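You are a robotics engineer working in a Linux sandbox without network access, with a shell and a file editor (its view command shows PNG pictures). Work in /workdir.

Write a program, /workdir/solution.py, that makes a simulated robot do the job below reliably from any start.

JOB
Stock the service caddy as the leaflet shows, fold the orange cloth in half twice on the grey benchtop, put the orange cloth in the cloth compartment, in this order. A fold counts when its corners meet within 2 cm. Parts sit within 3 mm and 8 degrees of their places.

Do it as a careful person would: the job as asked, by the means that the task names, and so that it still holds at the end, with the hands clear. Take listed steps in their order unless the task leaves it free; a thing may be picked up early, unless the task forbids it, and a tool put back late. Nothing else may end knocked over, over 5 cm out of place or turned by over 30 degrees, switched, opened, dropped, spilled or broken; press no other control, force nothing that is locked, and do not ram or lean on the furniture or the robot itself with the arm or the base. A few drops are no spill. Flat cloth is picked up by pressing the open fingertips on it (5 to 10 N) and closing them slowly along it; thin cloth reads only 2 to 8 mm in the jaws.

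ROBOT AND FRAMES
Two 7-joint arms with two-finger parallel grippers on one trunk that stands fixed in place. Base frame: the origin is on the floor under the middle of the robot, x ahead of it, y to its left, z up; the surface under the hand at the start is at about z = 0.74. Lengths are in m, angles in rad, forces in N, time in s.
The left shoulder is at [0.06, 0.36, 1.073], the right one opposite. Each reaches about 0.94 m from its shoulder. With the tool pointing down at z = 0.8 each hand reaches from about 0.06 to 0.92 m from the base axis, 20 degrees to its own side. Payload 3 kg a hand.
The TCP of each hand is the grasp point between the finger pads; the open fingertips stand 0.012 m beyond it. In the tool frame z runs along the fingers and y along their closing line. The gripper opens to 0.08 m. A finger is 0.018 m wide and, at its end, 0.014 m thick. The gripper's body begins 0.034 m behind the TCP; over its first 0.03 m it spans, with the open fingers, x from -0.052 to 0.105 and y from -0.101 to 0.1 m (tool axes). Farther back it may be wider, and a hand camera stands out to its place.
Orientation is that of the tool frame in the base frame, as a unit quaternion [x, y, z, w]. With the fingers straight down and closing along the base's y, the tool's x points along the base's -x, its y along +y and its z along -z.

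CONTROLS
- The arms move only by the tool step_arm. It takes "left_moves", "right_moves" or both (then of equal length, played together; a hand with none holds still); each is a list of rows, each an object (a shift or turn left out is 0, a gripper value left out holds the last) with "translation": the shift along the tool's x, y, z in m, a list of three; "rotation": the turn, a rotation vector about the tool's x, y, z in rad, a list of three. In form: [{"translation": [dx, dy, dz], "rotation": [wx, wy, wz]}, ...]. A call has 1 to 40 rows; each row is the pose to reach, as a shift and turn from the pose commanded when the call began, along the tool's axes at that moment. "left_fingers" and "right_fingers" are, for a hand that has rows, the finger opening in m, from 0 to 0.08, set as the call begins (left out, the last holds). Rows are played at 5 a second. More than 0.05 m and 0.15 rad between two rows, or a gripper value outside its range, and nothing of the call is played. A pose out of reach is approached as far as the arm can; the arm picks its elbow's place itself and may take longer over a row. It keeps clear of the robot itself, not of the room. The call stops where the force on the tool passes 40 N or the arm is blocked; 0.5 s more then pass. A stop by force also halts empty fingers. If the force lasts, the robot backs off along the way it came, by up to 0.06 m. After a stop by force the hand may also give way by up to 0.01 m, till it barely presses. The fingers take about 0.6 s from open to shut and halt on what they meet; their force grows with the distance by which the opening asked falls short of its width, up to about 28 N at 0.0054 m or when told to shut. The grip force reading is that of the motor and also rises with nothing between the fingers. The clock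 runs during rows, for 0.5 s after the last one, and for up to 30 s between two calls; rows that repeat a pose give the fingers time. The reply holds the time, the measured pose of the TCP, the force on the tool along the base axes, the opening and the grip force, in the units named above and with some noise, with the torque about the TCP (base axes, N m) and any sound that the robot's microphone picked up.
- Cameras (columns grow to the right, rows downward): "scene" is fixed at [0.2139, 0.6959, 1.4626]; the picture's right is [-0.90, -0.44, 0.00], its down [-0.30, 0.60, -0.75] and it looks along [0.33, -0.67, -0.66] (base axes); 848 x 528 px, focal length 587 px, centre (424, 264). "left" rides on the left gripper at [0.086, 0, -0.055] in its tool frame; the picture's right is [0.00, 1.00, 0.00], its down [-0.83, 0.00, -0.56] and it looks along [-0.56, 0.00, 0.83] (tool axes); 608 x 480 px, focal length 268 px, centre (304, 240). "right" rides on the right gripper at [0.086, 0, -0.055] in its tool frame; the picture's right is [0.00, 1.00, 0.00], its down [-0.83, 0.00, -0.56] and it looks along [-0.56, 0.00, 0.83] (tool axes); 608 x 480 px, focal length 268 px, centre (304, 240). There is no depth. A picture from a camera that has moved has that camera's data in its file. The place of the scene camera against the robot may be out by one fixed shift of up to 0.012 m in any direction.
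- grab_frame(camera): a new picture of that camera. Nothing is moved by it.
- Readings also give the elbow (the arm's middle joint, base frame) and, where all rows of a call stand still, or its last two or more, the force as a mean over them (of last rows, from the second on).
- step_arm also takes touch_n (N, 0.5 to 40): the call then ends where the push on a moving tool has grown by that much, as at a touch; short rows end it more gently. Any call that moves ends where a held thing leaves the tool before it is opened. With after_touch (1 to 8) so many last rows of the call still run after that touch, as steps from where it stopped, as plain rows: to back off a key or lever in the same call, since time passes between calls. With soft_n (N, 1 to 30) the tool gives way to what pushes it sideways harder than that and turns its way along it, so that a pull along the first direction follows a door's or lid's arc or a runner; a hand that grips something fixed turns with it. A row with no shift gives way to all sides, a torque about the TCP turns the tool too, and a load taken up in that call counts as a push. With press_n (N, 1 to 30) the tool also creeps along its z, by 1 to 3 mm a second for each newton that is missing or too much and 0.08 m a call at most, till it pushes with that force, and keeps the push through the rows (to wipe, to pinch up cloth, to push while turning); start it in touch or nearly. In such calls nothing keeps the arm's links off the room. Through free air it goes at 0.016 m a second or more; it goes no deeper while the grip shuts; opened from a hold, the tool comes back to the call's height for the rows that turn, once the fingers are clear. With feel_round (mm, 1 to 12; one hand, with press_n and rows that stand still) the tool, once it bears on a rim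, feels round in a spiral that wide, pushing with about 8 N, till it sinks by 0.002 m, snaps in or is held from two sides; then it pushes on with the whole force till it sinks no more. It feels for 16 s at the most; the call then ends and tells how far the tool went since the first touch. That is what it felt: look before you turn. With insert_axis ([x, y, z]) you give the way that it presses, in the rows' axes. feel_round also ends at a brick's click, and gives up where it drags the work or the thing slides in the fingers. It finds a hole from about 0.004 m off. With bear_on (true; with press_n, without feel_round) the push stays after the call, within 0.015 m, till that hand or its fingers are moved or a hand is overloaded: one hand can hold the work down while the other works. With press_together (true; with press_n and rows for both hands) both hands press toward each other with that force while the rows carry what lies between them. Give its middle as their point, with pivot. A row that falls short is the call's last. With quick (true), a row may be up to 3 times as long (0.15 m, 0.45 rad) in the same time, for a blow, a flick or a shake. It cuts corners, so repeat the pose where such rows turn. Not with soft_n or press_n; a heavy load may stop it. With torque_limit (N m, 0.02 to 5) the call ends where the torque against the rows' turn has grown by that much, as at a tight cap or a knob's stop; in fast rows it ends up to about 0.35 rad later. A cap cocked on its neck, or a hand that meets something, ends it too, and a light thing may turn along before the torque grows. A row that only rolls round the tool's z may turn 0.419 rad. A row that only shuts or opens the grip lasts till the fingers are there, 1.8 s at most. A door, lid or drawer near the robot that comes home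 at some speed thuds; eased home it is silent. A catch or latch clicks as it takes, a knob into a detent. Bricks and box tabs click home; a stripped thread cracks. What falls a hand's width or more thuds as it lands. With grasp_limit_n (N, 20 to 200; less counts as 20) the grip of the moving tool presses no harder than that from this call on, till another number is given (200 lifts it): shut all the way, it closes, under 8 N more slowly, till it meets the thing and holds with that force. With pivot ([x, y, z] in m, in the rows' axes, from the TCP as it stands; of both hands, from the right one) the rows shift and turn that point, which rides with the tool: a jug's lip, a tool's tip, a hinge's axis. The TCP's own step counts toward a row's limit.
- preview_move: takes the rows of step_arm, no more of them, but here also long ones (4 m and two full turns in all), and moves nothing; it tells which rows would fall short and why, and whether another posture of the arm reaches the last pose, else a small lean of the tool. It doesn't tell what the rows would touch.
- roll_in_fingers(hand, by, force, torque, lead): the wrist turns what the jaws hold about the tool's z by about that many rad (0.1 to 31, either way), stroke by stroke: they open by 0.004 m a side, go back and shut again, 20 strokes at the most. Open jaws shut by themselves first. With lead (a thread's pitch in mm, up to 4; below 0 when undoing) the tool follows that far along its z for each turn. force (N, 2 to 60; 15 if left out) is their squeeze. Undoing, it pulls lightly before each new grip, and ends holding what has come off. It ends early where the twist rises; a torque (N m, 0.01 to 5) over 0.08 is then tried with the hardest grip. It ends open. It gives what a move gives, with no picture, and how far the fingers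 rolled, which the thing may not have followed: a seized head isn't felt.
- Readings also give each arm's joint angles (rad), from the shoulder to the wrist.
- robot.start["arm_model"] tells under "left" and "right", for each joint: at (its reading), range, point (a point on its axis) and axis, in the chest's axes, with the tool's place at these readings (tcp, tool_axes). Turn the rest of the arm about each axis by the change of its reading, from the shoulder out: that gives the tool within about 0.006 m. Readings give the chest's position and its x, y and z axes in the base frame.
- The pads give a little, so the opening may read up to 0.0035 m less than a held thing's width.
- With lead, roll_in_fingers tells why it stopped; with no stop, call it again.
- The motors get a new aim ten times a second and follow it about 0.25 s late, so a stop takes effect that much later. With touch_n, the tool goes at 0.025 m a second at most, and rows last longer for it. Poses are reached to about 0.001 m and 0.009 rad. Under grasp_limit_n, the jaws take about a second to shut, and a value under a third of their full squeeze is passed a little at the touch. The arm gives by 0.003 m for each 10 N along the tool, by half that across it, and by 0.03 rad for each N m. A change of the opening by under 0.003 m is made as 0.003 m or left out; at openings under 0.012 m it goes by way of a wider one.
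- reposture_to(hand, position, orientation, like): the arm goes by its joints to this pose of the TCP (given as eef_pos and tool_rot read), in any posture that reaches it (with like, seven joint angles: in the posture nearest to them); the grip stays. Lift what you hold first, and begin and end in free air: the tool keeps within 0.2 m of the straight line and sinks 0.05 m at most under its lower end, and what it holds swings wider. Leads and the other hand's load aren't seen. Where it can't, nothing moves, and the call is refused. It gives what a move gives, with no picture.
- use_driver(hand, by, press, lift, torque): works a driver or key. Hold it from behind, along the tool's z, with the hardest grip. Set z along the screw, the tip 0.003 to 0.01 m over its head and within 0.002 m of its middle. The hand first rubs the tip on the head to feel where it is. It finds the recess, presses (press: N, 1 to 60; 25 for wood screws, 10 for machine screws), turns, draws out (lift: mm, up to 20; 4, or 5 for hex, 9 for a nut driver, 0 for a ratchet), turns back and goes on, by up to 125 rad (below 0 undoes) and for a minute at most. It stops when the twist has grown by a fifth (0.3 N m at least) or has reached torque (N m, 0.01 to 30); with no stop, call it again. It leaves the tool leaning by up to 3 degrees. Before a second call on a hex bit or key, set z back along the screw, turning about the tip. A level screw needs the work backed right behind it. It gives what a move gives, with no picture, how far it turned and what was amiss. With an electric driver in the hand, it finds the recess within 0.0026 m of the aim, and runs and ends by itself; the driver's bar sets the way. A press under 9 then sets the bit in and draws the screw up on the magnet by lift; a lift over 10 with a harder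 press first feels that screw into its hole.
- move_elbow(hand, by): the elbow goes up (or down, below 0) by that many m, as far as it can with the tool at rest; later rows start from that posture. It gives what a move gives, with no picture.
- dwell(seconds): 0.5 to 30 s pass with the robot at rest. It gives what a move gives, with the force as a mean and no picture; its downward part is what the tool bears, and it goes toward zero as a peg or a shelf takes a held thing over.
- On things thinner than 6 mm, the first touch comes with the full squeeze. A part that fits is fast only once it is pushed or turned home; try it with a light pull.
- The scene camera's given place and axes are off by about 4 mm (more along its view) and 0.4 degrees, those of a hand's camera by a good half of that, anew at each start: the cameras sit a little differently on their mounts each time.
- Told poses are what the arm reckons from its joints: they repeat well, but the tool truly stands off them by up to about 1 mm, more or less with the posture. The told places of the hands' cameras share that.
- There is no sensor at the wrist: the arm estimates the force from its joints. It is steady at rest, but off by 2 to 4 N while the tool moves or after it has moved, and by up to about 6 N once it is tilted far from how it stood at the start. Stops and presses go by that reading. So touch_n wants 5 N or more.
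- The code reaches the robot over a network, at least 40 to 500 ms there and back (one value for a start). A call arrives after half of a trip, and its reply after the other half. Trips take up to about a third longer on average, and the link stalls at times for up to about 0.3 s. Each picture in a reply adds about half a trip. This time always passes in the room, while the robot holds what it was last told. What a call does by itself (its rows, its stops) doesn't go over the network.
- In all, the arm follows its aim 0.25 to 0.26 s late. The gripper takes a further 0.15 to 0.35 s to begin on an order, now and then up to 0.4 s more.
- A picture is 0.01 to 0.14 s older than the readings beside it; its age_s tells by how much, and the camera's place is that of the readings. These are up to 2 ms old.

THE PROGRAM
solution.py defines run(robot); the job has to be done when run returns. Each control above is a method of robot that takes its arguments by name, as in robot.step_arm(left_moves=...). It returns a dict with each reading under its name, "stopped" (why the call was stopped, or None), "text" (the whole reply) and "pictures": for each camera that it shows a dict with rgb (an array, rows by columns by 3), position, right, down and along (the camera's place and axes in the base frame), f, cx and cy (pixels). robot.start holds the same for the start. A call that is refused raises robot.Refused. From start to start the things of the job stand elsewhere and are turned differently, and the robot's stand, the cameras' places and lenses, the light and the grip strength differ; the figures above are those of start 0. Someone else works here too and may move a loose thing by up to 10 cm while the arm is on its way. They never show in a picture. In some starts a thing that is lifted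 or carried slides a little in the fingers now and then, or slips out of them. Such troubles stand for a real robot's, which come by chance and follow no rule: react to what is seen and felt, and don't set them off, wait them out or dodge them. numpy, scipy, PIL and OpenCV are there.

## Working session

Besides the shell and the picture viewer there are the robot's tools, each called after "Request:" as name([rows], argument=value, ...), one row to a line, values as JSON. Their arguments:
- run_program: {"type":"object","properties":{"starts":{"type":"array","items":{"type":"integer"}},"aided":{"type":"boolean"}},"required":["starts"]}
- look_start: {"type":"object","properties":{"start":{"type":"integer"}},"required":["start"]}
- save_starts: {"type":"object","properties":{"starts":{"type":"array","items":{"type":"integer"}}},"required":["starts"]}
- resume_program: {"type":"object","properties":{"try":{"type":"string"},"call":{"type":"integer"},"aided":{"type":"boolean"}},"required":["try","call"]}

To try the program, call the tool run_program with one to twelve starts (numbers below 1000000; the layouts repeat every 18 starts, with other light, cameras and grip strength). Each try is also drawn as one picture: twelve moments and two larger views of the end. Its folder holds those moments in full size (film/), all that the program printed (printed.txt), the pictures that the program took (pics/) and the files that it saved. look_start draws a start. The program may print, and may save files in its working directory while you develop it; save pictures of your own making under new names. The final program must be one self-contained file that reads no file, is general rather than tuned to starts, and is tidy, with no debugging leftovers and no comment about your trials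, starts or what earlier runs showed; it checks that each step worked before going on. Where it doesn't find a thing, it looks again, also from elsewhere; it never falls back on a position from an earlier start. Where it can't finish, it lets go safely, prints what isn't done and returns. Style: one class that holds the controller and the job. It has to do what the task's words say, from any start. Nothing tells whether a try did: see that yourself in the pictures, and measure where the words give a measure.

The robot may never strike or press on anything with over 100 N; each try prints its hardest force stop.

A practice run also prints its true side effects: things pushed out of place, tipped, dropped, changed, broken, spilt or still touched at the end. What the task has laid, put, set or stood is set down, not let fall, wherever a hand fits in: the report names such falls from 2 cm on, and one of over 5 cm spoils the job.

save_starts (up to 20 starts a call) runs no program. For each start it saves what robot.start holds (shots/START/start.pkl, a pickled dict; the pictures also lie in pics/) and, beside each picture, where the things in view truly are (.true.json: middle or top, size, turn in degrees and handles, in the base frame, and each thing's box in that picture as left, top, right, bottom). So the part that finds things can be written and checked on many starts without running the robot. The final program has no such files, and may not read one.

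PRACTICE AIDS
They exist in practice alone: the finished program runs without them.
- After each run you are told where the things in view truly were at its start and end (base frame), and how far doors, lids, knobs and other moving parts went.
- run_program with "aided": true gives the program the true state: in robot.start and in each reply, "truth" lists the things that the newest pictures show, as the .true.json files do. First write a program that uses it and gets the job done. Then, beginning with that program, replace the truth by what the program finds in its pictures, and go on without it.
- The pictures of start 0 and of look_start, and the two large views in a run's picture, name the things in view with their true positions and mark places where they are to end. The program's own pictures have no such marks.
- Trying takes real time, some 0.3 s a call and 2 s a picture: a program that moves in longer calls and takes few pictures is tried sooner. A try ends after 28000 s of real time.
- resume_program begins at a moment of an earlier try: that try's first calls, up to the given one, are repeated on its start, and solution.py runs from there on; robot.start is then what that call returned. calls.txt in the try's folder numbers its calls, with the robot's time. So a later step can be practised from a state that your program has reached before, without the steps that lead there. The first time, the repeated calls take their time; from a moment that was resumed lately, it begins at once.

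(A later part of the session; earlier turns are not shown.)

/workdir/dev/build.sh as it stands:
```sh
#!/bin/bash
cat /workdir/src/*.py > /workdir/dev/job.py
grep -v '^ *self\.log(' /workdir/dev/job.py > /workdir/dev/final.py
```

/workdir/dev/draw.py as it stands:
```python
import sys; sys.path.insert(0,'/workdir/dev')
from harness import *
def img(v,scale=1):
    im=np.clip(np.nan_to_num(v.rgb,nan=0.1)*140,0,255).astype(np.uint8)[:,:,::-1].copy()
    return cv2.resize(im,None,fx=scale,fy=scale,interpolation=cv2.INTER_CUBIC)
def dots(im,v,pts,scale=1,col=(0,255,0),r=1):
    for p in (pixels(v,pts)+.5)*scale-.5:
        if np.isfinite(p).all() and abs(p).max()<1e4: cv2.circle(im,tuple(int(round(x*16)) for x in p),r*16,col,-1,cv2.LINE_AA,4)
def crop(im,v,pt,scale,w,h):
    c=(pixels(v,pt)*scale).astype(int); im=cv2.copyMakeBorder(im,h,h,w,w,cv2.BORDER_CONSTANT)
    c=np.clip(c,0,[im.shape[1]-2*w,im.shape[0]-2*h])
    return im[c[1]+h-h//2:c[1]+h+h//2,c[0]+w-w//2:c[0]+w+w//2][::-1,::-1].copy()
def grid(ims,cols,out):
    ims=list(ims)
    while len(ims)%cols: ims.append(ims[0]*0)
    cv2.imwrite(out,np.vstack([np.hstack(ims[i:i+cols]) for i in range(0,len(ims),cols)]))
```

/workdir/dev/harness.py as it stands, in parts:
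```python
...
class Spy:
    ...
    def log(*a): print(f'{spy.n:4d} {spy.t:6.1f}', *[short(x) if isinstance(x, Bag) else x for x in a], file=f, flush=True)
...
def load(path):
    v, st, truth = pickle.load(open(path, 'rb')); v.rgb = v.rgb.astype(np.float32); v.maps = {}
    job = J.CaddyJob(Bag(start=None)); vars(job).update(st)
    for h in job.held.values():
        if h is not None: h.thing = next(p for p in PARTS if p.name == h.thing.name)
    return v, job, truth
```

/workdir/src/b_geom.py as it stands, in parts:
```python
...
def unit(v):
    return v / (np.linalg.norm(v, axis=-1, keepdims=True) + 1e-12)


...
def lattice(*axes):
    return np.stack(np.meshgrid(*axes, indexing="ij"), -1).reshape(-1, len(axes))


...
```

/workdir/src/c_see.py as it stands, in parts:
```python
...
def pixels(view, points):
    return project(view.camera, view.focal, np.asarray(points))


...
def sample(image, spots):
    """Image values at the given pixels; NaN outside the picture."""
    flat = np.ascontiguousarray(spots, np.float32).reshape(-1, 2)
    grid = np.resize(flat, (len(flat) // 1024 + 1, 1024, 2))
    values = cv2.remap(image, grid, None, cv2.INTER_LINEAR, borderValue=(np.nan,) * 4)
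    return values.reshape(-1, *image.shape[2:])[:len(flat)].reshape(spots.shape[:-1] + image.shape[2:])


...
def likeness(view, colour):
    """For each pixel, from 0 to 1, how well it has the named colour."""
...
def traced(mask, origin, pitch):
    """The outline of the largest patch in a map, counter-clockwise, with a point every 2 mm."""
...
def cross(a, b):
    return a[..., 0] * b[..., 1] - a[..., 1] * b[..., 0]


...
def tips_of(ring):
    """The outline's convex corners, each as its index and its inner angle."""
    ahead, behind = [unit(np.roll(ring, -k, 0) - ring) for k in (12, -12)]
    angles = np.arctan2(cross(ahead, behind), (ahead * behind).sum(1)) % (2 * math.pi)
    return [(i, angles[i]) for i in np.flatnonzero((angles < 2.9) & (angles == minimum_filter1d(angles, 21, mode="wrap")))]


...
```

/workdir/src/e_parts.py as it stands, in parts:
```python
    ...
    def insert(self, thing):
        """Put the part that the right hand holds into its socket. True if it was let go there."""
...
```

```bash
cd /workdir; cat src/c_see.py | sed -n 1,415p; cat dev/v11.py
```

```text
# ---------------------------------------------------------------- pictures

def project(camera, focal, points):
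    local = (points - camera[:3, 3]) @ camera[:3, :3]
    return local[..., :2] / np.maximum(local[..., 2:], 0.01) * focal[0] + focal[1:]


def pixels(view, points):
    return project(view.camera, view.focal, np.asarray(points))


def ground(view, spots, z):
    """Where the lines of sight through these pixels meet the level z."""
    flat = (np.asarray(spots, float) - view.focal[1:]) / view.focal[0]
    rays = np.concatenate([flat, np.ones_like(flat[..., :1])], -1) @ view.camera[:3, :3].T
    return view.camera[:3, 3] + rays * (z - view.camera[2, 3]) / np.minimum(rays[..., 2:], -1e-3)


def sample(image, spots):
    """Image values at the given pixels; NaN outside the picture."""
    flat = np.ascontiguousarray(spots, np.float32).reshape(-1, 2)
    grid = np.resize(flat, (len(flat) // 1024 + 1, 1024, 2))
    values = cv2.remap(image, grid, None, cv2.INTER_LINEAR, borderValue=(np.nan,) * 4)
    return values.reshape(-1, *image.shape[2:])[:len(flat)].reshape(spots.shape[:-1] + image.shape[2:])


def mean_seen(values, least=0.4):
    """The mean over the last axis without NaN; NaN where too few values are left."""
    seen = np.isfinite(values)
    mean = np.where(seen, values, 0).sum(-1) / np.maximum(seen.sum(-1), 1)
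    return np.where(seen.sum(-1) > least * values.shape[-1], mean, np.nan)


def cover(view, points, margin=2):
    """A mask of the pixels that the convex hull of the points takes up."""
    mask = np.zeros(view.rgb.shape[:2], np.uint8)
    hull = cv2.convexHull(np.clip(pixels(view, points), -5000, 5000).round().astype(np.int32))
    cv2.fillConvexPoly(mask, hull, 1)
    cv2.polylines(mask, [hull], True, 1, 2 * margin + 1)
    return mask > 0


def without(view, bodies):
    """The view with the pixels blanked that these convex bodies hide."""
    rgb = view.rgb.copy()
    for points in bodies:
        rgb[cover(view, points)] = np.nan
    return Bag(**{**vars(view), "rgb": rgb, "maps": {}})


def ramp(values, low, high):
    return np.clip((values - low) / (high - low), 0, 1)


def likeness(view, colour):
    """For each pixel, from 0 to 1, how well it has the named colour."""
    if colour not in view.maps:
        hue, saturation, value = cv2.split(cv2.cvtColor(np.nan_to_num(view.rgb), cv2.COLOR_RGB2HSV))
        if colour == "black":
            width = 2 * round(0.022 * view.focal[0] / max(0.1, view.camera[2, 3] - BENCH_HEIGHT - 0.03)) + 1
            around = cv2.morphologyEx(value, cv2.MORPH_CLOSE, np.ones((width, width))).clip(0.05, 1)
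            darkest = cv2.erode(np.nan_to_num(view.rgb.max(2), nan=1), np.ones((width // 2, width // 2))) + 0.02
            fit = ramp(value / around, 0.78, 0.48) * ramp(value / darkest, 2.6, 1.6) * ramp(saturation * value, 0.14, 0.08)
        elif colour == "white":
            red, _, blue = cv2.split(np.nan_to_num(view.rgb) + 0.05)
            fit = ramp(red / blue, 1.025, 1.055) * ramp(saturation, 0.3, 0.15) * ramp(value, 0.4, 0.6)
        else:
            middle, tolerance, least = COLOURS[colour]
            fit = ramp(np.abs(wrap(hue, middle, 360) - middle), 1.25 * tolerance, 0.75 * tolerance)
            fit *= ramp(saturation, 0.75 * least, 1.25 * least) * ramp(value, 0.08, 0.16)
        view.maps[colour] = np.where(np.isnan(view.rgb[..., 0]), np.nan, fit).astype(np.float32)
    return view.maps[colour]


def silhouette(view, matrix, shape, pitch):
    """Points on the outline of a convex solid in a view, and the outline's direction there."""
    spots = pixels(view, carry(matrix, shape.points)).astype(np.float32)
    ring = shape.points[cv2.convexHull(spots, returnPoints=False)[:, 0]]
    return along_ring(ring, pitch, 0.0012)


def depth_inside(view, matrix, shape, points):
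    """How many pixels inside a solid's outline the points of the same thing appear."""
    hull = cv2.convexHull(pixels(view, carry(matrix, shape.points)).astype(np.float32))
    return np.array([cv2.pointPolygonTest(hull, tuple(p), True) for p in pixels(view, carry(matrix, points)).tolist()])


def sees_top(thing, view, matrix):
    return carry(np.linalg.inv(matrix), view.camera[:3, 3])[2] > thing.body.top


def part_outline(thing, view, matrix):
    points, directions = silhouette(view, matrix, thing.body, 0.002)
    if len(thing.solids) > 1:
        clear = depth_inside(view, matrix, thing.solids[1], points) < -1.5
        cap_points, cap_directions = silhouette(view, matrix, thing.solids[1], 0.002)
        shown = sees_top(thing, view, matrix) | (depth_inside(view, matrix, thing.body, cap_points) < -1.5)
        points = np.vstack([points[clear], cap_points[shown]])
        directions = np.vstack([directions[clear], cap_directions[shown]])
    return points, directions


def telling(thing, matrix):
    """The solid by whose colour a part is known: a fallen bottle may hide its cap."""
    return thing.body if lies(matrix) else thing.key


def part_probes(thing, view, matrix):
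    """Points that show the part's main colour, points around it that do not, and its cap."""
    key, top = telling(thing, matrix), thing.solids[-1]
    points, directions = silhouette(view, matrix, key, 0.004)
    middle = key.points.mean(0)
    sight = carry(np.linalg.inv(matrix), view.camera[:3, 3]) - middle
    outward = unit(np.cross(directions, sight))
    outward *= np.sign(((points - middle) * outward).sum(1, keepdims=True))
    inside = np.vstack([points - 0.002 * outward, (points[::2] + middle) / 2])
    cap = UP[None] * (top.bottom + 3 * top.top) / 4
    if top is not key and sees_top(thing, view, matrix):
        inside = inside[depth_inside(view, matrix, top, inside) < -0.5]
    elif top is key or depth_inside(view, matrix, key, cap)[0] > -1:
        cap = cap[:0]
    return inside, points + 0.003 * outward, cap


def part_scores(thing, view, matrix, shifts):
    """How well a view shows the part at the given place, moved by each of the shifts."""
    def seen(points, colour):
        return mean_seen(sample(likeness(view, colour), pixels(view, carry(matrix, points) + shifts[:, None])))

    inside, outside, cap = part_probes(thing, view, matrix)
    shown, around = [seen(points, telling(thing, matrix).colour) for points in (inside, outside)]
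    score = 0.5 * shown + 0.5 * np.minimum(1, shown / LABEL_FREE) - 1.2 * around
    if len(cap):
        score *= 0.8 + 0.2 * np.nan_to_num(seen(cap, thing.solids[-1].colour), nan=0.5)
    return score


def top_sign(thing, view, matrix):
    """How clearly a view shows the lid or label where this place has it: about 1 if so, 0 if not."""
    top, ring = thing.body.top, thing.body.ring
    if thing.round:
        normals, light, dark = unit(ring), top - LID - np.array([0.0015, 0.0025]), top - LID + np.array([0.0015, 0.0025])
    else:
        ring = lattice(np.array([-0.5, 0.5]), np.linspace(-0.3, 0.3, 7)) * thing.size
        normals, light, dark = np.sign(ring) * [1, 0], top * np.linspace(0.6, 0.82, 5), top * np.linspace(0.18, 0.4, 5)
    eye = carry(np.linalg.inv(matrix), view.camera[:3, 3]) - UP * top / 2
    ring = ring[normals @ unit(eye)[:2] > 0.3]
    spots = [pixels(view, carry(matrix, np.c_[np.repeat(ring, len(z), 0), np.tile(z, len(ring))])) for z in (light, dark)]
    if thing.round:
        plain = np.min([sample(likeness(view, thing.key.colour), s) for s in spots], axis=0) > 0.5
        contrast = np.log(np.divide(*[sample(view.rgb, s[plain]).max(1) + 0.02 for s in spots])) / 0.2
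    else:
        contrast = np.log(np.divide(*[sample(view.rgb, s).min(1) + 0.05 for s in spots]))
    return np.nanmedian(contrast) if np.isfinite(contrast).sum() > 3 else 0.0


def socket_outline(*_):
    rims = [along_ring(np.c_[s.ring + p.socket, np.full(len(s.ring), SOCKET_RIM)], 0.004)
            for p in PARTS for s in [solid("white", p.size[:2 - p.round] + 2 * SOCKET_WALL, 0, 0, 0)]]
    return np.vstack([r[0] for r in rims]), np.vstack([r[1] for r in rims])


def leaflet_outline(*_):
    (x0, z0), (x1, z1), y = LEAFLET_FOOT, LEAFLET_TOP, LEAFLET_WIDTH / 2
    return along_ring(np.array([[x0, y, z0], [x0, -y, z0], [x1, -y, z1], [x1, y, z1]]), 0.008)


def bench_outline(*_):
    """The free edges of the benchtop: the near one and the left one."""
    points, directions = along_ring(rectangle(BENCH_SIZE), 0.01)
    free = (directions[:, 0] < -0.5) | (directions[:, 1] < -0.5)
    return points[free], directions[free]


def fit_edges(views, arrange, outline, spread, reaches, bright_inside=False, start=0.0):
    """Fit an outline to the edges in the views.

    arrange(state, view) gives the camera's place and the thing's place for a state, which
    is expected within spread of 0. Blur may swell the whole outline a little. Returns the
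    state and the share of the outline in sight that lies on an edge, with short sides
    counting as much as long ones.
    """
    state, swell, share = np.zeros(len(spread)) + start, 0.0, 0.0
    for reach in reaches:
        found, in_sight, weights = [], [], []
        for view in views:
            camera, matrix = arrange(state, view)
            points, directions = outline(view, matrix)
            spots = project(camera, view.focal, carry(matrix, points))
            course = unit(project(camera, view.focal, carry(matrix, points + 1e-4 * directions)) - spots)
            normals = course[:, ::-1] * [-1, 1]
            offsets = np.arange(-reach - 0.75, reach + 0.8, 0.25)
            profile = np.sqrt(sample(view.rgb, spots[:, None] + normals[:, None] * offsets[:, None]))
            change = profile[:, :-6] - profile[:, 6:]
            strength = change.sum(2) / math.sqrt(3) if bright_inside else np.linalg.norm(change, axis=2)
            offsets = offsets[3:-3]
            clear = np.isfinite(strength).all(1)
            strength = np.nan_to_num(strength)
            peaks = (strength[:, 1:-1] >= strength[:, :-2]) & (strength[:, 1:-1] >= strength[:, 2:])
            merit = peaks * strength[:, 1:-1] * np.exp(-0.5 * (offsets[1:-1] / reach) ** 2)
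            good = clear & (merit.max(1) > 0.035)
            edges = spots + normals * offsets[1:-1][merit.argmax(1), None]
            found.append((view, points[good], edges[good], normals[good]))
            weight = clear.sum() / (8 + (np.maximum(normals @ normals[clear].T, 0) ** 8).sum(1))
            in_sight += list(weight[clear])
            weights += list(weight[good])
        if len(in_sight) < 12:
            return state, 0.0

        def misses(scaled):
            gaps = []
            for view, points, edges, normals in found:
                camera, matrix = arrange(scaled[1:] * spread, view)
                gaps.append(((project(camera, view.focal, carry(matrix, points)) - edges) * normals).sum(1))
            return np.concatenate(gaps) + 0.15 * scaled[0]

        def cost(scaled):
            gaps = misses(scaled)
            return np.r_[np.sign(gaps) * reach / 3 * np.sqrt(np.log1p((3 * gaps / reach) ** 2)), scaled]

        scaled = least_squares(cost, np.r_[swell, state / spread], max_nfev=12).x
        state, swell = scaled[1:] * spread, scaled[0]
        share = np.dot(np.abs(misses(scaled)) < 1.0, weights) / sum(in_sight)
    return state, share


def refine(views, matrix, outline, spread, reaches, bright_inside=False, axes=None):
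    """The place near the given one that fits best, and the share of its outline that is met.

    spread holds the expected shift and turn along and about the given axes (else the base's).
    """
    spread = np.asarray(spread, float)
    free = spread > 0
    pivot = place(matrix[:3, 3]) if axes is None else axes

    def moved(state):
        full = np.zeros(6)
        full[free] = state
        return pivot @ place(full[:3], full[3:]) @ np.linalg.inv(pivot) @ matrix

    state, share = fit_edges(views, lambda s, view: (view.camera, moved(s)), outline, spread[free], reaches,
                             bright_inside)
    return moved(state), share


def distinct(scored, count, apart):
    """The best few of (score, place) pairs that lie apart from each other."""
    best = []
    for _, matrix in sorted(scored, key=lambda pair: -pair[0]):
        if len(best) < count and all(np.linalg.norm(matrix[:3, 3] - other[:3, 3]) > apart for other in best):
            best.append(matrix)
    return best


def sweep(views, feature, inside, outside, origins, yaws, count=1):
    """Among level places, those where the feature is highest inside as against outside."""
    scored = []
    images = [feature(view).astype(np.float32) for view in views]
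    for yaw in yaws:
        turn = place((0, 0, 0), yaw)
        contrast = np.hstack([sample(image, pixels(view, carry(turn, inside) + origins[:, None]))
                              - sample(image, pixels(view, carry(turn, outside) + origins[:, None]))
                              for view, image in zip(views, images)])
        scores = np.nan_to_num(mean_seen(np.clip(contrast, -1, 1), 0.25), nan=-1)
        scored += [(scores[i], place(origins[i], yaw)) for i in np.argsort(-scores)[:20 * count]]
    return distinct(scored, count, 0.025)


# ---------------------------------------------------------------- the cloth's outline

def traced(mask, origin, pitch):
    """The outline of the largest patch in a map, counter-clockwise, with a point every 2 mm."""
    rings = cv2.findContours(mask.astype(np.uint8), cv2.RETR_EXTERNAL, cv2.CHAIN_APPROX_NONE)[0]
    ring = max(rings, key=cv2.contourArea, default=np.zeros((0, 1, 2)))[:, 0, ::-1] * pitch + origin
    if len(ring) < 40:
        return None
    ring = gaussian_filter1d(ring[::1 if signed_area(ring) > 0 else -1], 1.5, axis=0, mode="wrap")
    length = np.r_[0, np.cumsum(np.linalg.norm(ring - np.roll(ring, -1, 0), axis=1))]
    marks = np.arange(0, length[-1], 0.002)
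    return np.stack([np.interp(marks, length[:-1], values, period=length[-1]) for values in ring.T], 1)


def cross(a, b):
    return a[..., 0] * b[..., 1] - a[..., 1] * b[..., 0]


def square_to(way):
    """The direction a quarter turn to the left of this one."""
    return np.array([-way[1], way[0]])


def signed_area(ring):
    return cross(ring, np.roll(ring, -1, 0)).sum() / 2


def stretch_of(ring, first, last):
    return ring[np.arange(first, last + 1) % len(ring)]


def line_through(points):
    """The middle and direction of the line that fits the points, and their largest distance from it."""
    middle = points.mean(0)
    direction = np.linalg.svd(points - middle, full_matrices=False)[2][0]
    direction *= np.sign(direction @ (points[-1] - points[0]) + 1e-9)
    return middle, direction, np.abs(cross(points - middle, direction)).max()


def meeting(line, other):
    (p, d, _), (q, e, _) = line, other
    return p + d * cross(q - p, e) / cross(d, e)


def tip_hold(ring, index, inset=0.023):
    """Where to pinch a tip of the outline, and the heading across which the fingers close best."""
    inward = square_to(unit(ring[(index + 15) % len(ring)] - ring[index - 15]))
    return ring[index] + inset * inward, heading(inward)


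def tips_of(ring):
    """The outline's convex corners, each as its index and its inner angle."""
    ahead, behind = [unit(np.roll(ring, -k, 0) - ring) for k in (12, -12)]
    angles = np.arctan2(cross(ahead, behind), (ahead * behind).sum(1)) % (2 * math.pi)
    return [(i, angles[i]) for i in np.flatnonzero((angles < 2.9) & (angles == minimum_filter1d(angles, 21, mode="wrap")))]


def corner_of(ring, way):
    """The corner that is foremost this way.

    If it is square, its tip is where the edges would meet, and lack how far the cloth stays from there.
    """
    index = np.argmax(ring @ way)
    after, before = [line_through(stretch_of(ring, index + a, index + b)) for a, b in ((14, 40), (-40, -14))]
    square = cross(before[1], after[1]) > math.cos(0.3) and max(before[2], after[2]) < 0.005
    tip = meeting(before, after) if square else ring[index]
    return Bag(index=index, square=square, tip=tip, lack=np.linalg.norm(ring - tip, axis=1).min())


def tip_pairs(ring, way):
    """Pairs of tips, one of them foremost this way; first those that are likeliest to be the ends of one hem."""
    found, behind = [], (ring @ way).max() - ring @ way
    for (i, first), (j, second) in itertools.permutations(tips_of(ring), 2):
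        chord, between = ring[j] - ring[i], stretch_of(ring, i, i + (j - i) % len(ring))
        length = np.linalg.norm(chord)
        if length > 0.14 and len(between) <= len(ring) / 2 + 1:
            faults = (0.7 * (max(0, first - 1.7) + max(0, second - 1.7)), 5 * abs(length - 0.27),
                      10 * min(line_through(between)[2], 0.03), 0.4 * abs(chord[0]) / length,
                      12 * min(behind[[i, j]]), max(behind[[i, j]]))
            found.append((sum(faults), (i, j)))
    return [pair for _, pair in sorted(found)]


def near_hem(ring):
    """The near edge between its corners. It is whole if it is one hem, and neat if no corner is turned up."""
    left, right = corner_of(ring, (-1, 0.7)), corner_of(ring, (-1, -0.7))
    width = math.dist(left.tip, right.tip)
    whole = left.square and right.square and abs(width - CLOTH_SIDE) < 0.02
    return Bag(left=left, right=right, width=width, along=unit(right.tip - left.tip), whole=whole,
               neat=whole and max(left.lack, right.lack) < 0.009)


def hem_holds(hem, inset):
    """Where the left and the right hand pinch the ends of a hem, so far inside it."""
    return [(corner.tip + inset * square_to(hem.along) + side * 0.016 * hem.along, heading(hem.along))
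            for corner, side in ((hem.left, 1), (hem.right, -1))]


def middle_holds(ring, hem, length):
    """Where they pinch the middles of the sides that rise from a hem; None unless these run straight for a length."""
    spots = []
    for corner, side in ((hem.left, -1), (hem.right, 1)):
        edge = stretch_of(ring, *sorted(corner.index + side * np.array([12, 86])))
        point, direction, crookedness = line_through(edge)
        in_line = ring[np.abs(cross(ring - point, direction)) < 0.012]
        if crookedness > 0.005 or np.linalg.norm(in_line - corner.tip, axis=1).max() < length:
            return None
        middle = edge[np.argmin(np.abs(np.linalg.norm(edge - corner.tip, axis=1) - CLOTH_SIDE / 2))]
        spots.append(middle + HEM_INSET * square_to(direction))
    flat = abs(math.dist(*spots) + 2 * HEM_INSET - CLOTH_SIDE) < 0.024
    return [(spot, heading(hem.along)) for spot in spots] if flat else None


def oblong_of(ring, length):
    """The outline as an oblong of this length and half the cloth's width; None if it is nothing like it.

    corners is where its sides meet, counter-clockwise from the far left, and excess by how much
    each side that begins there is too long.
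    """
    box = cv2.boxPoints(cv2.minAreaRect(ring.astype(np.float32)))
    box = box[::1 if signed_area(box) > 0 else -1]
    box = np.roll(box, -np.argmax(box.sum(1)), 0)
    ends = (ring @ unit(unit(box - np.roll(box, 1, 0)) + unit(box - np.roll(box, -1, 0))).T).argmax(0)
    tips, counts, sides = ring[ends], (np.roll(ends, -1) - ends) % len(ring), np.array([HALF, length] * 2)
    misses = np.r_[np.linalg.norm(tips - np.roll(tips, -1, 0), axis=1) - sides,
                   np.linalg.norm(tips[:2] - tips[2:], axis=1) - math.hypot(HALF, length)]
    if misses.max() > 0.025 or misses.min() < -0.035 or signed_area(ring) < 0.93 * signed_area(tips):
        return None
    lines = [line_through(stretch_of(ring, end + 10, end + count - 10)) for end, count in zip(ends, counts)]
    corners = np.array([meeting(a, b) for a, b in zip(lines[-1:] + lines, lines)])
    return Bag(corners=corners, excess=np.linalg.norm(corners - np.roll(corners, -1, 0), axis=1) - sides,
               lack=cdist(corners, ring).min(1), crookedness=np.array([line[2] for line in lines]),
               slant=(corners[2] - corners[3]) @ unit(corners[0] - corners[3]))


def roughness(view, corners, z, margins):
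    """The contrast of the strongest crease that a view shows inside an oblong, less a margin at each side."""
    across, along = corners[1] - corners[0], corners[3] - corners[0]
    u, v = [np.arange(first, length - last, 0.001) / length for length, first, last
            in zip(np.linalg.norm([across, along], axis=1), margins[[3, 0]], margins[[1, 2]])]
    shares = lattice(u, v)
    spots = corners[0] + shares @ [across, along] + shares.prod(1, keepdims=True) * (corners[2] - corners[1] - along)
    light = np.log(sample(view.rgb, pixels(view, np.c_[spots, np.full(len(spots), z)]))[:, :2].sum(1) + 0.01)
    fine, coarse = [cv2.GaussianBlur(light.reshape(len(u), -1), (0, 0), blur) for blur in (2, 8)]
    return np.nan_to_num(np.abs(fine - coarse)).max()
import sys; sys.path.insert(0,'/workdir/dev')
from draw import *
import glob,re
ims=[]
for run in sorted(sum([glob.glob('/workdir/runs/'+g) for g in sys.argv[2:]],[])):
    ns=[int(l.split()[0]) for l in open(run+'/log.txt') if ' OBLIQUE ' in l and 'True' in l]
    for n in ns:
        v,job,T=load(f'{run}/views/{n:04d}.pkl'); o=np.array(T['orange cloth']['own_corners'])
        if cdist(o,o).max()>.06: continue
        c=o.mean(0); u,w=pixels(v,c).astype(int); k=5
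        im=np.clip(np.nan_to_num(v.rgb)**.8*170,0,255).astype(np.uint8)[:,:,::-1]
        im=np.pad(im,((100,100),(100,100),(0,0)))[w+70:w+130,u+60:u+140]
        im=cv2.resize(im,None,fx=k,fy=k,interpolation=cv2.INTER_CUBIC)
        for q in o: cv2.circle(im,tuple(((pixels(v,q)-[u-40,w-30]+.5)*k).round().astype(int).tolist()),2,(255,0,0),-1)
        im=im[::-1,::-1].copy(); cv2.putText(im,run[-2:]+' d%.0f r%.0f'%(1e3*cdist(o,o).max(),1e3*math.dist(c,v.camera[:3,3])),(3,14),0,.5,(0,255,255),1); ims.append(cv2.resize(im,(320,240),interpolation=cv2.INTER_AREA))
grid(ims,int(sys.argv[1]),'/tmp/a.png')
```

```bash
cd /workdir; cat src/b_geom.py; cat dev/cl.py
```

```text
# ---------------------------------------------------------------- geometry

def unit(v):
    return v / (np.linalg.norm(v, axis=-1, keepdims=True) + 1e-12)


def wrap(angle, around=0.0, period=2 * math.pi):
    return (angle - around + period / 2) % period - period / 2 + around


def heading(v):
    return math.atan2(v[1], v[0])


def place(origin, turn=(0, 0, 0)):
    """The matrix of a place, from its origin and a rotation vector or a yaw."""
    matrix = np.eye(4)
    matrix[:3, :3] = Rotation.from_rotvec(UP * turn if np.isscalar(turn) else turn).as_matrix()
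    matrix[:3, 3] = origin
    return matrix


def carry(matrix, points):
    return np.asarray(points) @ matrix[:3, :3].T + matrix[:3, 3]


def tool_place(pose):
    matrix = place(pose[:3])
    matrix[:3, :3] = Rotation.from_euler("ZYX", [pose[3], -pose[4], pose[5]]).as_matrix() * [-1, 1, -1]
    return matrix


def tool_pose(hand, matrix):
    """The pose of a tool place, with the yaw taken within the wrist's range."""
    yaw, pitch, roll = Rotation.from_matrix(matrix[:3, :3] * [-1, 1, -1]).as_euler("ZYX")
    middle = heading(matrix[:3, 3] - SHOULDER[hand]) - SIDE[hand] * math.pi / 4
    return np.r_[matrix[:3, 3], wrap(yaw, middle), -pitch, roll]


def pose_at(point, yaw=0.0, pitch=0.0, roll=0.0):
    return np.r_[point, yaw, pitch, roll]


def shifted(pose, by):
    return pose + np.r_[by, 0, 0, 0]


def lifted(poses, by):
    return {hand: shifted(pose, UP * by) for hand, pose in poses.items()}


def backed(pose, distance):
    return shifted(pose, -distance * tool_place(pose)[:3, 2])


def viewing(point, distance, yaw=0.0, pitch=-0.3):
    """The tool pose whose camera has the point in the clear part of its picture."""
    axes = tool_place(pose_at((0, 0, 0), yaw, pitch))[:3, :3]
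    camera = np.asarray(point) - distance * axes @ [-0.37, 0, 0.93]
    return pose_at(camera - axes @ [0.086, 0, -0.055], yaw, pitch)


def steps_between(a, b, step, turn=0.13):
    return max(1, math.ceil(max(np.linalg.norm(b[:3] - a[:3]) / step, np.linalg.norm(b[3:] - a[3:]) / turn)))


def subdivided(course, count):
    return np.vstack([np.linspace(a, b, count + 1)[1:] for a, b in zip(course, course[1:])])


def lattice(*axes):
    return np.stack(np.meshgrid(*axes, indexing="ij"), -1).reshape(-1, len(axes))


def block(low, high, pitch):
    return lattice(*[np.linspace(a, b, math.ceil((b - a) / pitch) + 1) for a, b in zip(low, high)])


def along_ring(ring, pitch, shortest=0.0):
    """Points along the sides of a closed polygon that are long enough, and its direction at each."""
    points, directions = [], []
    for a, b in zip(ring, np.roll(ring, -1, 0)):
        length = np.linalg.norm(b - a)
        count = max(int(length > shortest), round(length / pitch))
        share = (np.arange(count) + 1) / (count + 1)
        points.append(a + share[:, None] * (b - a))
        directions.append(np.tile(unit(b - a), (count, 1)))
    return np.vstack(points), np.vstack(directions)


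def rectangle(size, z=0.0):
    return np.c_[np.array([[1, 1], [-1, 1], [-1, -1], [1, -1]]) * np.array(size[:2]) / 2, np.full(4, z)]


def lies(matrix):
    return matrix[2, 2] < 0.7


def end_for_end(thing, matrix):
    return matrix @ place(UP * thing.body.top, (math.pi, 0, 0))


def postures(thing, fallen, step):
    """The ways in which a part can stand, or lie, on the origin."""
    if not fallen:
        return [place((0, 0, 0), yaw) for yaw in np.arange(0, step / 2 if thing.round else 3.1, step)]
    return [place(UP * thing.size[side] / 2, yaw) @ place((0, 0, 0), (0, math.pi / 2, 0))
            @ place(-UP * thing.height / 2, side * math.pi / 2)
            for side in range(2 - thing.round) for yaw in np.arange(0, 6.2 if len(thing.solids) > 1 else 3.1, step)]


def squared(thing, in_hand):
    """How a part sits in the tool's frame once the closing pads have squared it up."""
    closing = in_hand[1, :3]
    face = closing * (np.abs(closing) == np.abs(closing).max())
    across = in_hand[:3, :3] @ unit(closing * [1, 1, 0] if thing.round and face[2] == 0 else face)
    matrix = place((0, 0, 0), np.cross(across, [0, 1, 0])) @ in_hand
    matrix[1, 3] -= carry(matrix, UP * thing.height / 2)[1]
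    return matrix


def solid_distance(shape, matrix, points):
    local = (points - matrix[:3, 3]) @ matrix[:3, :3]
    if shape.round:
        across = np.linalg.norm(local[:, :2], axis=1, keepdims=True) - shape.size[0] / 2
    else:
        across = np.abs(local[:, :2]) - shape.size / 2
    gaps = np.c_[across, np.maximum(local[:, 2] - shape.top, shape.bottom - local[:, 2])]
    return np.linalg.norm(np.maximum(gaps, 0), axis=1) + np.minimum(gaps.max(1), 0)


def caddy_distance(matrix, points):
    """Distance from the caddy, with only the cloth compartment taken as hollow."""
    local = (points - matrix[:3, 3]) @ matrix[:3, :3]
    outside = (np.abs(local[:, :2]) - np.array(CADDY_SIZE[:2]) / 2).max(1)
    hollow = COMPARTMENT_SIZE / 2 - np.abs(local[:, :2] - COMPARTMENT_MIDDLE).max(1)
    return np.maximum.reduce([outside, hollow, local[:, 2] - CADDY_SIZE[2]])


def leaflet_distance(matrix, points):
    """Distance from the leaflet with its stand, whose origin is the middle of its foot."""
    x, y, z = ((points - matrix[:3, 3]) @ matrix[:3, :3]).T
    slope = unit(np.subtract(LEAFLET_TOP, LEAFLET_FOOT))
    front = np.maximum(z * slope[0] - x * slope[1], -x)
    gaps = np.c_[np.maximum.reduce([front, z - LEAFLET_TOP[1], x - LEAFLET_DEPTH]), np.abs(y) - LEAFLET_WIDTH / 2]
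    return np.linalg.norm(np.maximum(gaps, 0), axis=1) + np.minimum(gaps.max(1), 0)


# ---------------------------------------------------------------- the arm's shape

HAND_BODY = np.vstack([
    block((-0.013, -0.096, -0.034), (0.013, 0.096, -0.034), 0.012),
    block((-0.023, -0.102, -0.066), (0.023, 0.102, -0.066), 0.024),
    block((-0.023, -0.102, -0.115), (0.023, 0.102, -0.115), 0.046),
    block((-0.052, -0.017, -0.083), (-0.028, 0.017, -0.043), 0.024),
    block((0.024, -0.016, -0.044), (0.108, 0.016, -0.044), 0.017),
    block((0.072, -0.016, -0.083), (0.108, 0.016, -0.064), 0.024),
])
PAD = block((-0.009, 0, -0.005), (0.009, 0.0145, FINGERTIP), 0.009)
KNUCKLE = np.vstack([block((-0.010, 0.010, -0.012), (0.010, 0.020, -0.012), 0.01),
                     block((-0.011, 0.010, -0.034), (0.011, 0.027, -0.021), 0.013)])


def fingers(opening, shape):
    one = shape + [0, opening / 2, 0]
    return one, one * [1, -1, 1]


def hand_balls(hand, pose):
    return np.vstack([np.c_[carry(tool_place(pose), HAND_BODY), np.full(len(HAND_BODY), 0.004)], arm_shape(hand, pose)[1]])


def gap_between(balls, others):
    return (cdist(balls[:, :3], others[:, :3]) - balls[:, 3:] - others[:, 3]).min()


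def arms_gap(poses):
    return gap_between(*[hand_balls(hand, pose) for hand, pose in poses.items()])


def leaned(pose, turn):
    """The pose, turned about its TCP by a rotation vector."""
    matrix = place(pose[:3], turn)[:3, :3] @ tool_place(pose)[:3, :3]
    yaw, pitch, roll = Rotation.from_matrix(matrix * [-1, 1, -1]).as_euler("ZYX")
    return pose_at(pose[:3], wrap(yaw, pose[3]), -pitch, roll)


def at_ease(hand, pose):
    """The pose, leaned no more than the arm needs far out or close to its shoulder."""
    outward = unit((pose[:3] - SHOULDER[hand]) * [1, 1, 0])
    for lean in sorted(np.arange(-22, 23) * 0.05, key=abs):
        eased = leaned(pose, lean * np.cross(outward, UP))
        flange = backed(eased, 0.207)[:3] - SHOULDER[hand]
        if math.hypot(*flange[:2]) > 0.33 and arm_shape(hand, shifted(eased, 0.02 * outward))[0]:
            return eased
    return pose


def kept_apart(poses):
    """The hands' poses at ease, and leaned away from each other till there is room between them."""
    if len(poses) == 1:
        return {hand: at_ease(hand, pose) for hand, pose in poses.items()}
    axis = np.cross(UP, unit((poses["left"] - poses["right"])[:3]))
    for lean in np.arange(0, 0.75, 0.05):
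        apart = {hand: at_ease(hand, leaned(pose, SIDE[hand] * lean * axis)) for hand, pose in poses.items()}
        if arms_gap(apart) > ELBOW_ROOM:
            break
    return apart


def arm_shape(hand, pose):
    """Whether the arm reaches the pose with its elbow up, and balls that cover its wrist."""
    matrix = tool_place(pose)
    axis = matrix[:3, 2]
    flange = pose[:3] - 0.207 * axis
    outward = unit((flange - SHOULDER[hand]) * [1, 1, 0])
    hinge = np.cross(outward, UP)
    for _ in range(4):
        offset = unit(np.cross(hinge, axis))
        wrist = flange - 0.088 * offset
        span = wrist - SHOULDER[hand]
        length = np.linalg.norm(span)
        outward = unit(span * [1, 1, 0])
        corner = math.acos(np.clip((0.3928**2 + length**2 - 0.3266**2) / (2 * 0.3928 * length), -1, 1))
        slope = math.asin(span[2] / length) - corner - 0.212
        forearm = outward * math.cos(slope) + UP * math.sin(slope)
        bend = np.cross(axis, forearm)
        hinge = unit(bend + 0.3 * max(0.0, 1 - np.linalg.norm(bend) / 0.5) * np.cross(outward, UP))
        hinge *= math.copysign(1, hinge @ np.cross(outward, UP) + 0.3)
    flex = math.atan2(bend @ hinge, axis @ forearm)
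    twist = wrap(math.atan2(hinge @ matrix[:3, 0], -hinge @ matrix[:3, 1]), pose[3] - heading(outward))
    twist *= SIDE[hand]
    sideways = abs(axis @ np.cross(outward, UP))
    reached = 0.215 < length < 0.695 and -3.4 < twist < 1.85 and (flex > 0.25 or flex > -0.4 and sideways < 0.08)
    inner = wrist + SIDE[hand] * 0.075 * hinge
    balls = [(pose[:3] - 0.14 * axis, 0.055), (flange, 0.06), (flange - 0.05 * axis, 0.055), (wrist, 0.065),
             (inner, 0.06), (inner - 0.1 * forearm, 0.06), (wrist - 0.22 * forearm, 0.075)]
    return reached, np.array([np.r_[centre, radius] for centre, radius in balls])
"""cloth dev helpers"""
import sys,glob,os,re; sys.path.insert(0,'/workdir/dev')
from draw import *
def restore(robot, run, quiet=()):
    s=re.findall(r'start(\d+)',os.getcwd())[0]
    job=make(robot,quiet=tuple(quiet)+('free_top','over','reaching','edge_distance','cloth_distance'))
    _,old,_=load(sorted(glob.glob(f'/workdir/runs/{run}_start{s}/views/*.pkl'))[-1])
    for k in 'mount grey table bench caddy leaflet places stocked'.split(): setattr(job,k,getattr(old,k))
    watch(job); return job
def ortho(job,views,T=None,ring=None,label=''):
    low,high=job.free_top(); pit=.0016
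    xs=np.arange(low[0]+.44,low[0]-.06,-pit); ys=np.arange(high[1]+.05,low[1]-.05,-pit)[:420]
    sp=lattice(xs,ys,[job.table+.002]).reshape(len(xs),len(ys),3)
    a=np.array([sample(v.rgb,pixels(v,sp)) for v in views])
    k=0 if T is None or T['centre'][1]>(low[1]+high[1])/2 or len(a)==1 else 1
    im=np.where(np.isnan(a[k]),a[(k+1)%len(a)],a[k]); im=np.clip(np.nan_to_num(im)*150,0,255).astype(np.uint8)[:,:,::-1].copy()
    px=lambda p:(int(round((ys[0]-p[1])/pit)),int(round((xs[0]-p[0])/pit)))
    if ring is not None:
        for p in ring[::3]: cv2.circle(im,px(p),0,(255,0,0),-1)
    if T:
        for i,p in enumerate(T['own_corners']): cv2.circle(im,px(p),3,[(0,255,0),(255,255,0),(255,0,255),(255,255,255)][i],-1 if p[2]<.7425 else 1)
        label+=' open %.2f'%T['lies_open']
    cv2.putText(im,label,(3,12),0,.4,(0,255,255),1)
    return cv2.resize(im,(400,300),interpolation=cv2.INTER_AREA)
def watch(job):
    see=job.see_cloth; os.makedirs('cloth',exist_ok=True)
    def g(*a,**k):
        ring=see(*a,**k); T=job.spy.truth.get('orange cloth'); job.T=T
        cv2.imwrite(f'cloth/{job.spy.n:04d}.png',ortho(job,job.cloth_views,T,ring,os.path.basename(os.getcwd())+f' {job.spy.n}'))
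        pickle.dump((ring,T),open(f'cloth/{job.spy.n:04d}.pkl','wb'))
        if T: job.log('TRUE',T['own_corners'],T['lies_open'],T['top_z'])
        return ring
    job.see_cloth=g
if __name__=='__main__':
    rows=[[cv2.imread(p) for p in sorted(glob.glob(r+'/cloth/*.png'))] for g in sys.argv[3:] for r in sorted(glob.glob('/workdir/runs/'+g))]
    n=int(sys.argv[1]); sc=float(sys.argv[2]); out=[]
    for r in rows:
        out+=r+[np.zeros((300,400,3),np.uint8)]*(-len(r)%n)
    grid([cv2.resize(i,None,fx=sc,fy=sc,interpolation=cv2.INTER_AREA) for i in out],n,'/tmp/a.png')
```

```bash
cd /workdir; cat src/d_ctrl.py | sed -n 1,281p | grep -n "def view_from" -A16; grep -n "def look" -A22 src/d_ctrl.py; grep -n "def load" -A14 dev/*.py | head -30; grep -h "STOWED\|OBLIQUE" runs/063_start74/log.txt | cut -c1-200; ls runs/063_start74/views | tail -5
```

```text
157:    def look(self, hand):
158-        """A picture from a hand, with the benchtop's colour as 1 and the hand itself blanked."""
159-        shot = self.robot.grab_frame(camera=hand)["pictures"][hand]
160-        told = place(shot["position"])
161-        told[:3, :3] = Rotation.from_matrix(np.c_[shot["right"], shot["down"], shot["along"]]).as_matrix()
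162-        view = Bag(hand=hand, told=told, camera=told @ self.mount[hand], maps={},
163-                   focal=np.array([shot["f"], shot["cx"] - 0.5, shot["cy"] - 0.5]),
164-                   rgb=cv2.GaussianBlur(shot["rgb"].astype(np.float32), (0, 0), 0.6))
165-        own = [points for shape in (PAD, np.vstack([PAD[PAD[:, 2] < 0], KNUCKLE]))
166-               for points in fingers(self.opening(hand), shape)]
167-        view = without(view, [carry(self.tool(hand), points) for points in own])
168-        view.rgb[425:] = np.nan
169-        if self.bench is None:
170-            spots = block((0.42, -0.24, self.table), (0.55, 0.16, self.table), 0.01)
171-        else:
172-            spots = carry(self.bench, block((-0.27, -0.16, 0), (0.27, 0.4, 0), 0.01))
173-            spots = spots[leaflet_distance(self.leaflet, spots) > 0.02]
174-        tones = sample(view.rgb, pixels(view, spots))
175-        tones = tones[np.isfinite(tones[:, 0])]
176-        tones = tones[np.ptp(tones, axis=1) < 0.3 * tones.max(1, initial=0)]
177-        if hand in self.grey:
178-            relative = tones / self.grey[hand]
179-            tones = tones[(np.ptp(relative, axis=1) < 0.12 * relative.max(1, initial=0)) & (relative[:, 1] > 0.5)]
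dev/harness.py:83:def load(path):
dev/harness.py-84-    v, st, truth = pickle.load(open(path, 'rb')); v.rgb = v.rgb.astype(np.float32); v.maps = {}
dev/harness.py-85-    job = J.CaddyJob(Bag(start=None)); vars(job).update(st)
dev/harness.py-86-    for h in job.held.values():
dev/harness.py-87-        if h is not None: h.thing = next(p for p in PARTS if p.name == h.thing.name)
dev/harness.py-88-    return v, job, truth
 304  778.3 #STOWED True [[-4,0,0],[10,2,12],[9,5,18]] d14/23 e2,-0,-3,4 l4,4,2,2 c3,1,1,1 out -16
 306  783.9 OBLIQUE 1.5707963267948966 True
 308  788.1 OBLIQUE 0.5 True
0279.pkl
0296.pkl
0304.pkl
0306.pkl
0308.pkl
```

```bash
cd /workdir; sed -n 180,215p src/d_ctrl.py; grep -n "def view_from" -A16 src/*.py; grep -n "def travel" -A25 src/*.py
cat > dev/v12.py <<'EOF'
import sys; sys.path.insert(0,'/workdir/dev')
from draw import *
import glob,re
def tip_rays(view, around):
    eye=view.camera[:3,3]; sight=unit(around-eye)
    axes=np.array([unit(np.cross(sight,view.camera[:3,1])),np.zeros(3)]); axes[1]=np.cross(sight,axes[0])
    marks=np.arange(-0.06,0.06,0.0004)
    mask=sample(likeness(view,'orange'),pixels(view,around+lattice(marks,marks)@axes)).reshape(len(marks),-1)>0.5
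    ring=traced(mask,marks[0]*Z,0.0004*Z)
    if ring is None: return []
    return [(unit(around+ring[i]/Z@axes-eye),a) for i,a in tips_of(ring) if a<2.5 and np.linalg.norm(ring[i]/Z)<0.035]
Z=4
ims=[]
for run in sorted(sum([glob.glob('/workdir/runs/'+g) for g in sys.argv[2:]],[])):
    L=open(run+'/log.txt').read().splitlines()
    ns=[int(l.split()[0]) for l in L if (' OBLIQUE ' in l and 'True' in l) or '#STOWED' in l]
    for n in ns:
        if not os.path.exists(f'{run}/views/{n:04d}.pkl'): continue
        v,job,T=load(f'{run}/views/{n:04d}.pkl'); o=np.array(T['orange cloth']['own_corners'])
        if cdist(o,o).max()>.06: continue
        c=o.mean(0); u,w=pixels(v,c).astype(int); k=5
        im=np.clip(np.nan_to_num(v.rgb)**.8*170,0,255).astype(np.uint8)[:,:,::-1]
        im=np.pad(im,((100,100),(100,100),(0,0)))[w+70:w+130,u+60:u+140]
        im=cv2.resize(im,None,fx=k,fy=k,interpolation=cv2.INTER_CUBIC)
        P=lambda q:tuple(((pixels(v,q)-[u-40,w-30]+.5)*k).round().astype(int).tolist())
        for q in o: cv2.circle(im,P(q),2,(255,0,0),-1)
        for r,a in tip_rays(v,c): cv2.circle(im,P(v.camera[:3,3]+.3*r),int(4+8*(2.5-a)),(0,255,0),1)
        im=im[::-1,::-1].copy(); cv2.putText(im,run[-2:]+' d%.0f r%.0f'%(1e3*cdist(o,o).max(),1e3*math.dist(c,v.camera[:3,3])),(3,14),0,.5,(0,255,255),1); ims.append(cv2.resize(im,(240,180),interpolation=cv2.INTER_AREA))
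grid(ims,int(sys.argv[1]),'/tmp/a.png')
EOF
sh dev/build.sh; python3 dev/v12.py 6 '063*'
```

```text
        if len(tones) > 40:
            self.grey[hand] = np.median(tones, axis=0)
        view.rgb /= self.grey.get(hand, np.nanmedian(view.rgb[::8, ::8], axis=(0, 1)))
        return view

    def find_caddy(self, view, around, span, turn):
        """The caddy's place within a span and turn of the given one, and the share of its rims met."""
        points, directions = socket_outline()
        rims, holes = [(points + inset * np.cross(UP, directions))[::3] for inset in (0.0018, 0.009)]

        def light_on_dark(v):
            light = np.nan_to_num(v.rgb.mean(2), nan=1.0)
            floor = cv2.morphologyEx(light, cv2.MORPH_OPEN, np.ones((11, 11)))
            return cv2.GaussianBlur((light - floor) * ramp(floor, 0.8, 0.55), (0, 0), 1.0) + 0 * v.rgb[..., 0]

        origins = around[:3, 3] + block((-span, -span, 0), (span, span, 0), 0.003)
        yaws = heading(around[:2, 0]) + np.linspace(-turn, turn, 2 * round(turn / 0.05) + 1)
        rough, = sweep([view], light_on_dark, rims, holes, origins, yaws)
        return refine([view], rough, socket_outline, (0.005, 0.005, 0.005, 0, 0, 0.03), (4, 3, 2), True)

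    def find_leaflet(self, views):
        points, directions = leaflet_outline()
        normal = unit(np.array([-LEAFLET_TOP[1], 0, LEAFLET_TOP[0]]))
        inside, outside = [(points + inset * np.cross(normal, directions))[::2] for inset in (0.005, -0.007)]

        def paper(v):
            warmth = np.clip(6 * np.log((v.rgb[..., 0] + 0.1) / (v.rgb[..., 2] + 0.1)), -0.2, 0.4)
            light = v.rgb[..., 1].clip(0, 1.6)
            return cv2.GaussianBlur(0.2 + warmth * ramp(light, 0.5, 0.9) + 0.4 * light, (0, 0), 1.0)

        origins = lattice(np.arange(0.48, 0.9, 0.006), np.arange(-0.32, 0.15, 0.006), [self.table])
        guesses = sweep(views, paper, inside, outside, origins, np.arange(-0.12, 0.13, 0.03), 4)
        views = [Bag(**{**vars(view), "rgb": np.dstack([paper(view)] * 3)}) for view in views]
        return max((refine(views, guess, leaflet_outline, (0.01, 0.01, 0, 0, 0, 0.03), (9, 5, 3, 2), True)
                    for guess in guesses), key=lambda fit: fit[1])

src/e_parts.py:90:    def view_from(self, hand, poses):
src/e_parts.py-91-        """A picture from the first of these poses that the hand can take up; None if there is none."""
src/e_parts.py-92-        pose = next((p for p in poses if self.clearance(hand, [p], 0.08) > 0.015), None)
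src/e_parts.py-93-        if pose is None:
src/e_parts.py-94-            return None
src/e_parts.py-95-        self.park(OTHER[hand])
src/e_parts.py-96-        return self.look(hand) if self.travel(hand, pose, 0.08) else None
src/e_parts.py-97-
src/e_parts.py-98-    def scan(self, thorough=False):
src/e_parts.py-99-        """Look over the bench for the parts that are not stocked yet, and for the cloth."""
src/e_parts.py-100-        stands = [("left", -0.2, 0.0), ("left", -0.15, 0.27), ("left", 0.02, 0.36)]
src/e_parts.py-101-        if thorough:
src/e_parts.py-102-            stands += [("left", 0.15, 0.36), ("right", -0.03, 0.05), ("right", -0.12, -0.2), ("right", 0.1, -0.28)]
src/e_parts.py-103-        views = []
src/e_parts.py-104-        for hand, *spot in stands:
src/e_parts.py-105-            poses = [viewing(carry(self.bench, np.r_[spot, 0]), 0.36, 0, pitch) for pitch in (-0.2, 0, 0.2)]
src/e_parts.py-106-            views += filter(None, [self.view_from(hand, poses)])
src/d_ctrl.py:126:    def travel(self, hand, goal, opening=None):
src/d_ctrl.py-127-        """Go to a pose in free air, round the leaflet and over everything else."""
src/d_ctrl.py-128-        start, width = self.pose(hand), max(self.opening(hand), opening or 0)
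src/d_ctrl.py-129-        wanted = min(0.015, self.clearance(hand, [start, goal], width, lenient=True) - 0.001)
src/d_ctrl.py-130-        best, best_route = -np.inf, None
src/d_ctrl.py-131-        for route in self.routes(hand, start, goal):
src/d_ctrl.py-132-            corners = [start] + route + [goal]
src/d_ctrl.py-133-            poses = np.vstack([np.linspace(a, b, steps_between(a, b, 0.02, 0.2) + 1)[1:]
src/d_ctrl.py-134-                               for a, b in zip(corners, corners[1:])])
src/d_ctrl.py-135-            gap = self.clearance(hand, poses, width, lenient=True)
src/d_ctrl.py-136-            merit = min(0.0, gap - wanted) - 0.002 * sum(not arm_shape(hand, pose)[0] for pose in poses)
src/d_ctrl.py-137-            if merit > best and gap > min(wanted, 0.003) - 0.002:
src/d_ctrl.py-138-                best, best_route = merit, route
src/d_ctrl.py-139-            if best == 0:
src/d_ctrl.py-140-                break
src/d_ctrl.py-141-        if best_route is None:
src/d_ctrl.py-142-            return False
src/d_ctrl.py-143-        arrived = self.move({hand: best_route + [goal]}, grips=None if opening is None else {hand: opening})
src/d_ctrl.py-144-        if arrived and not self.near(hand, goal) and self.near(hand, goal, 0.03):
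src/d_ctrl.py-145-            self.move({hand: [goal, goal]})
src/d_ctrl.py-146-        return self.near(hand, goal, 0.008)
src/d_ctrl.py-147-
src/d_ctrl.py-148-    def parking(self, hand):
src/d_ctrl.py-149-        return pose_at((0.38, 0.47 if hand == "left" else self.bench[1, 3] - 0.42, self.table + 0.26))
src/d_ctrl.py-150-
src/d_ctrl.py-151-    def park(self, hand):
```

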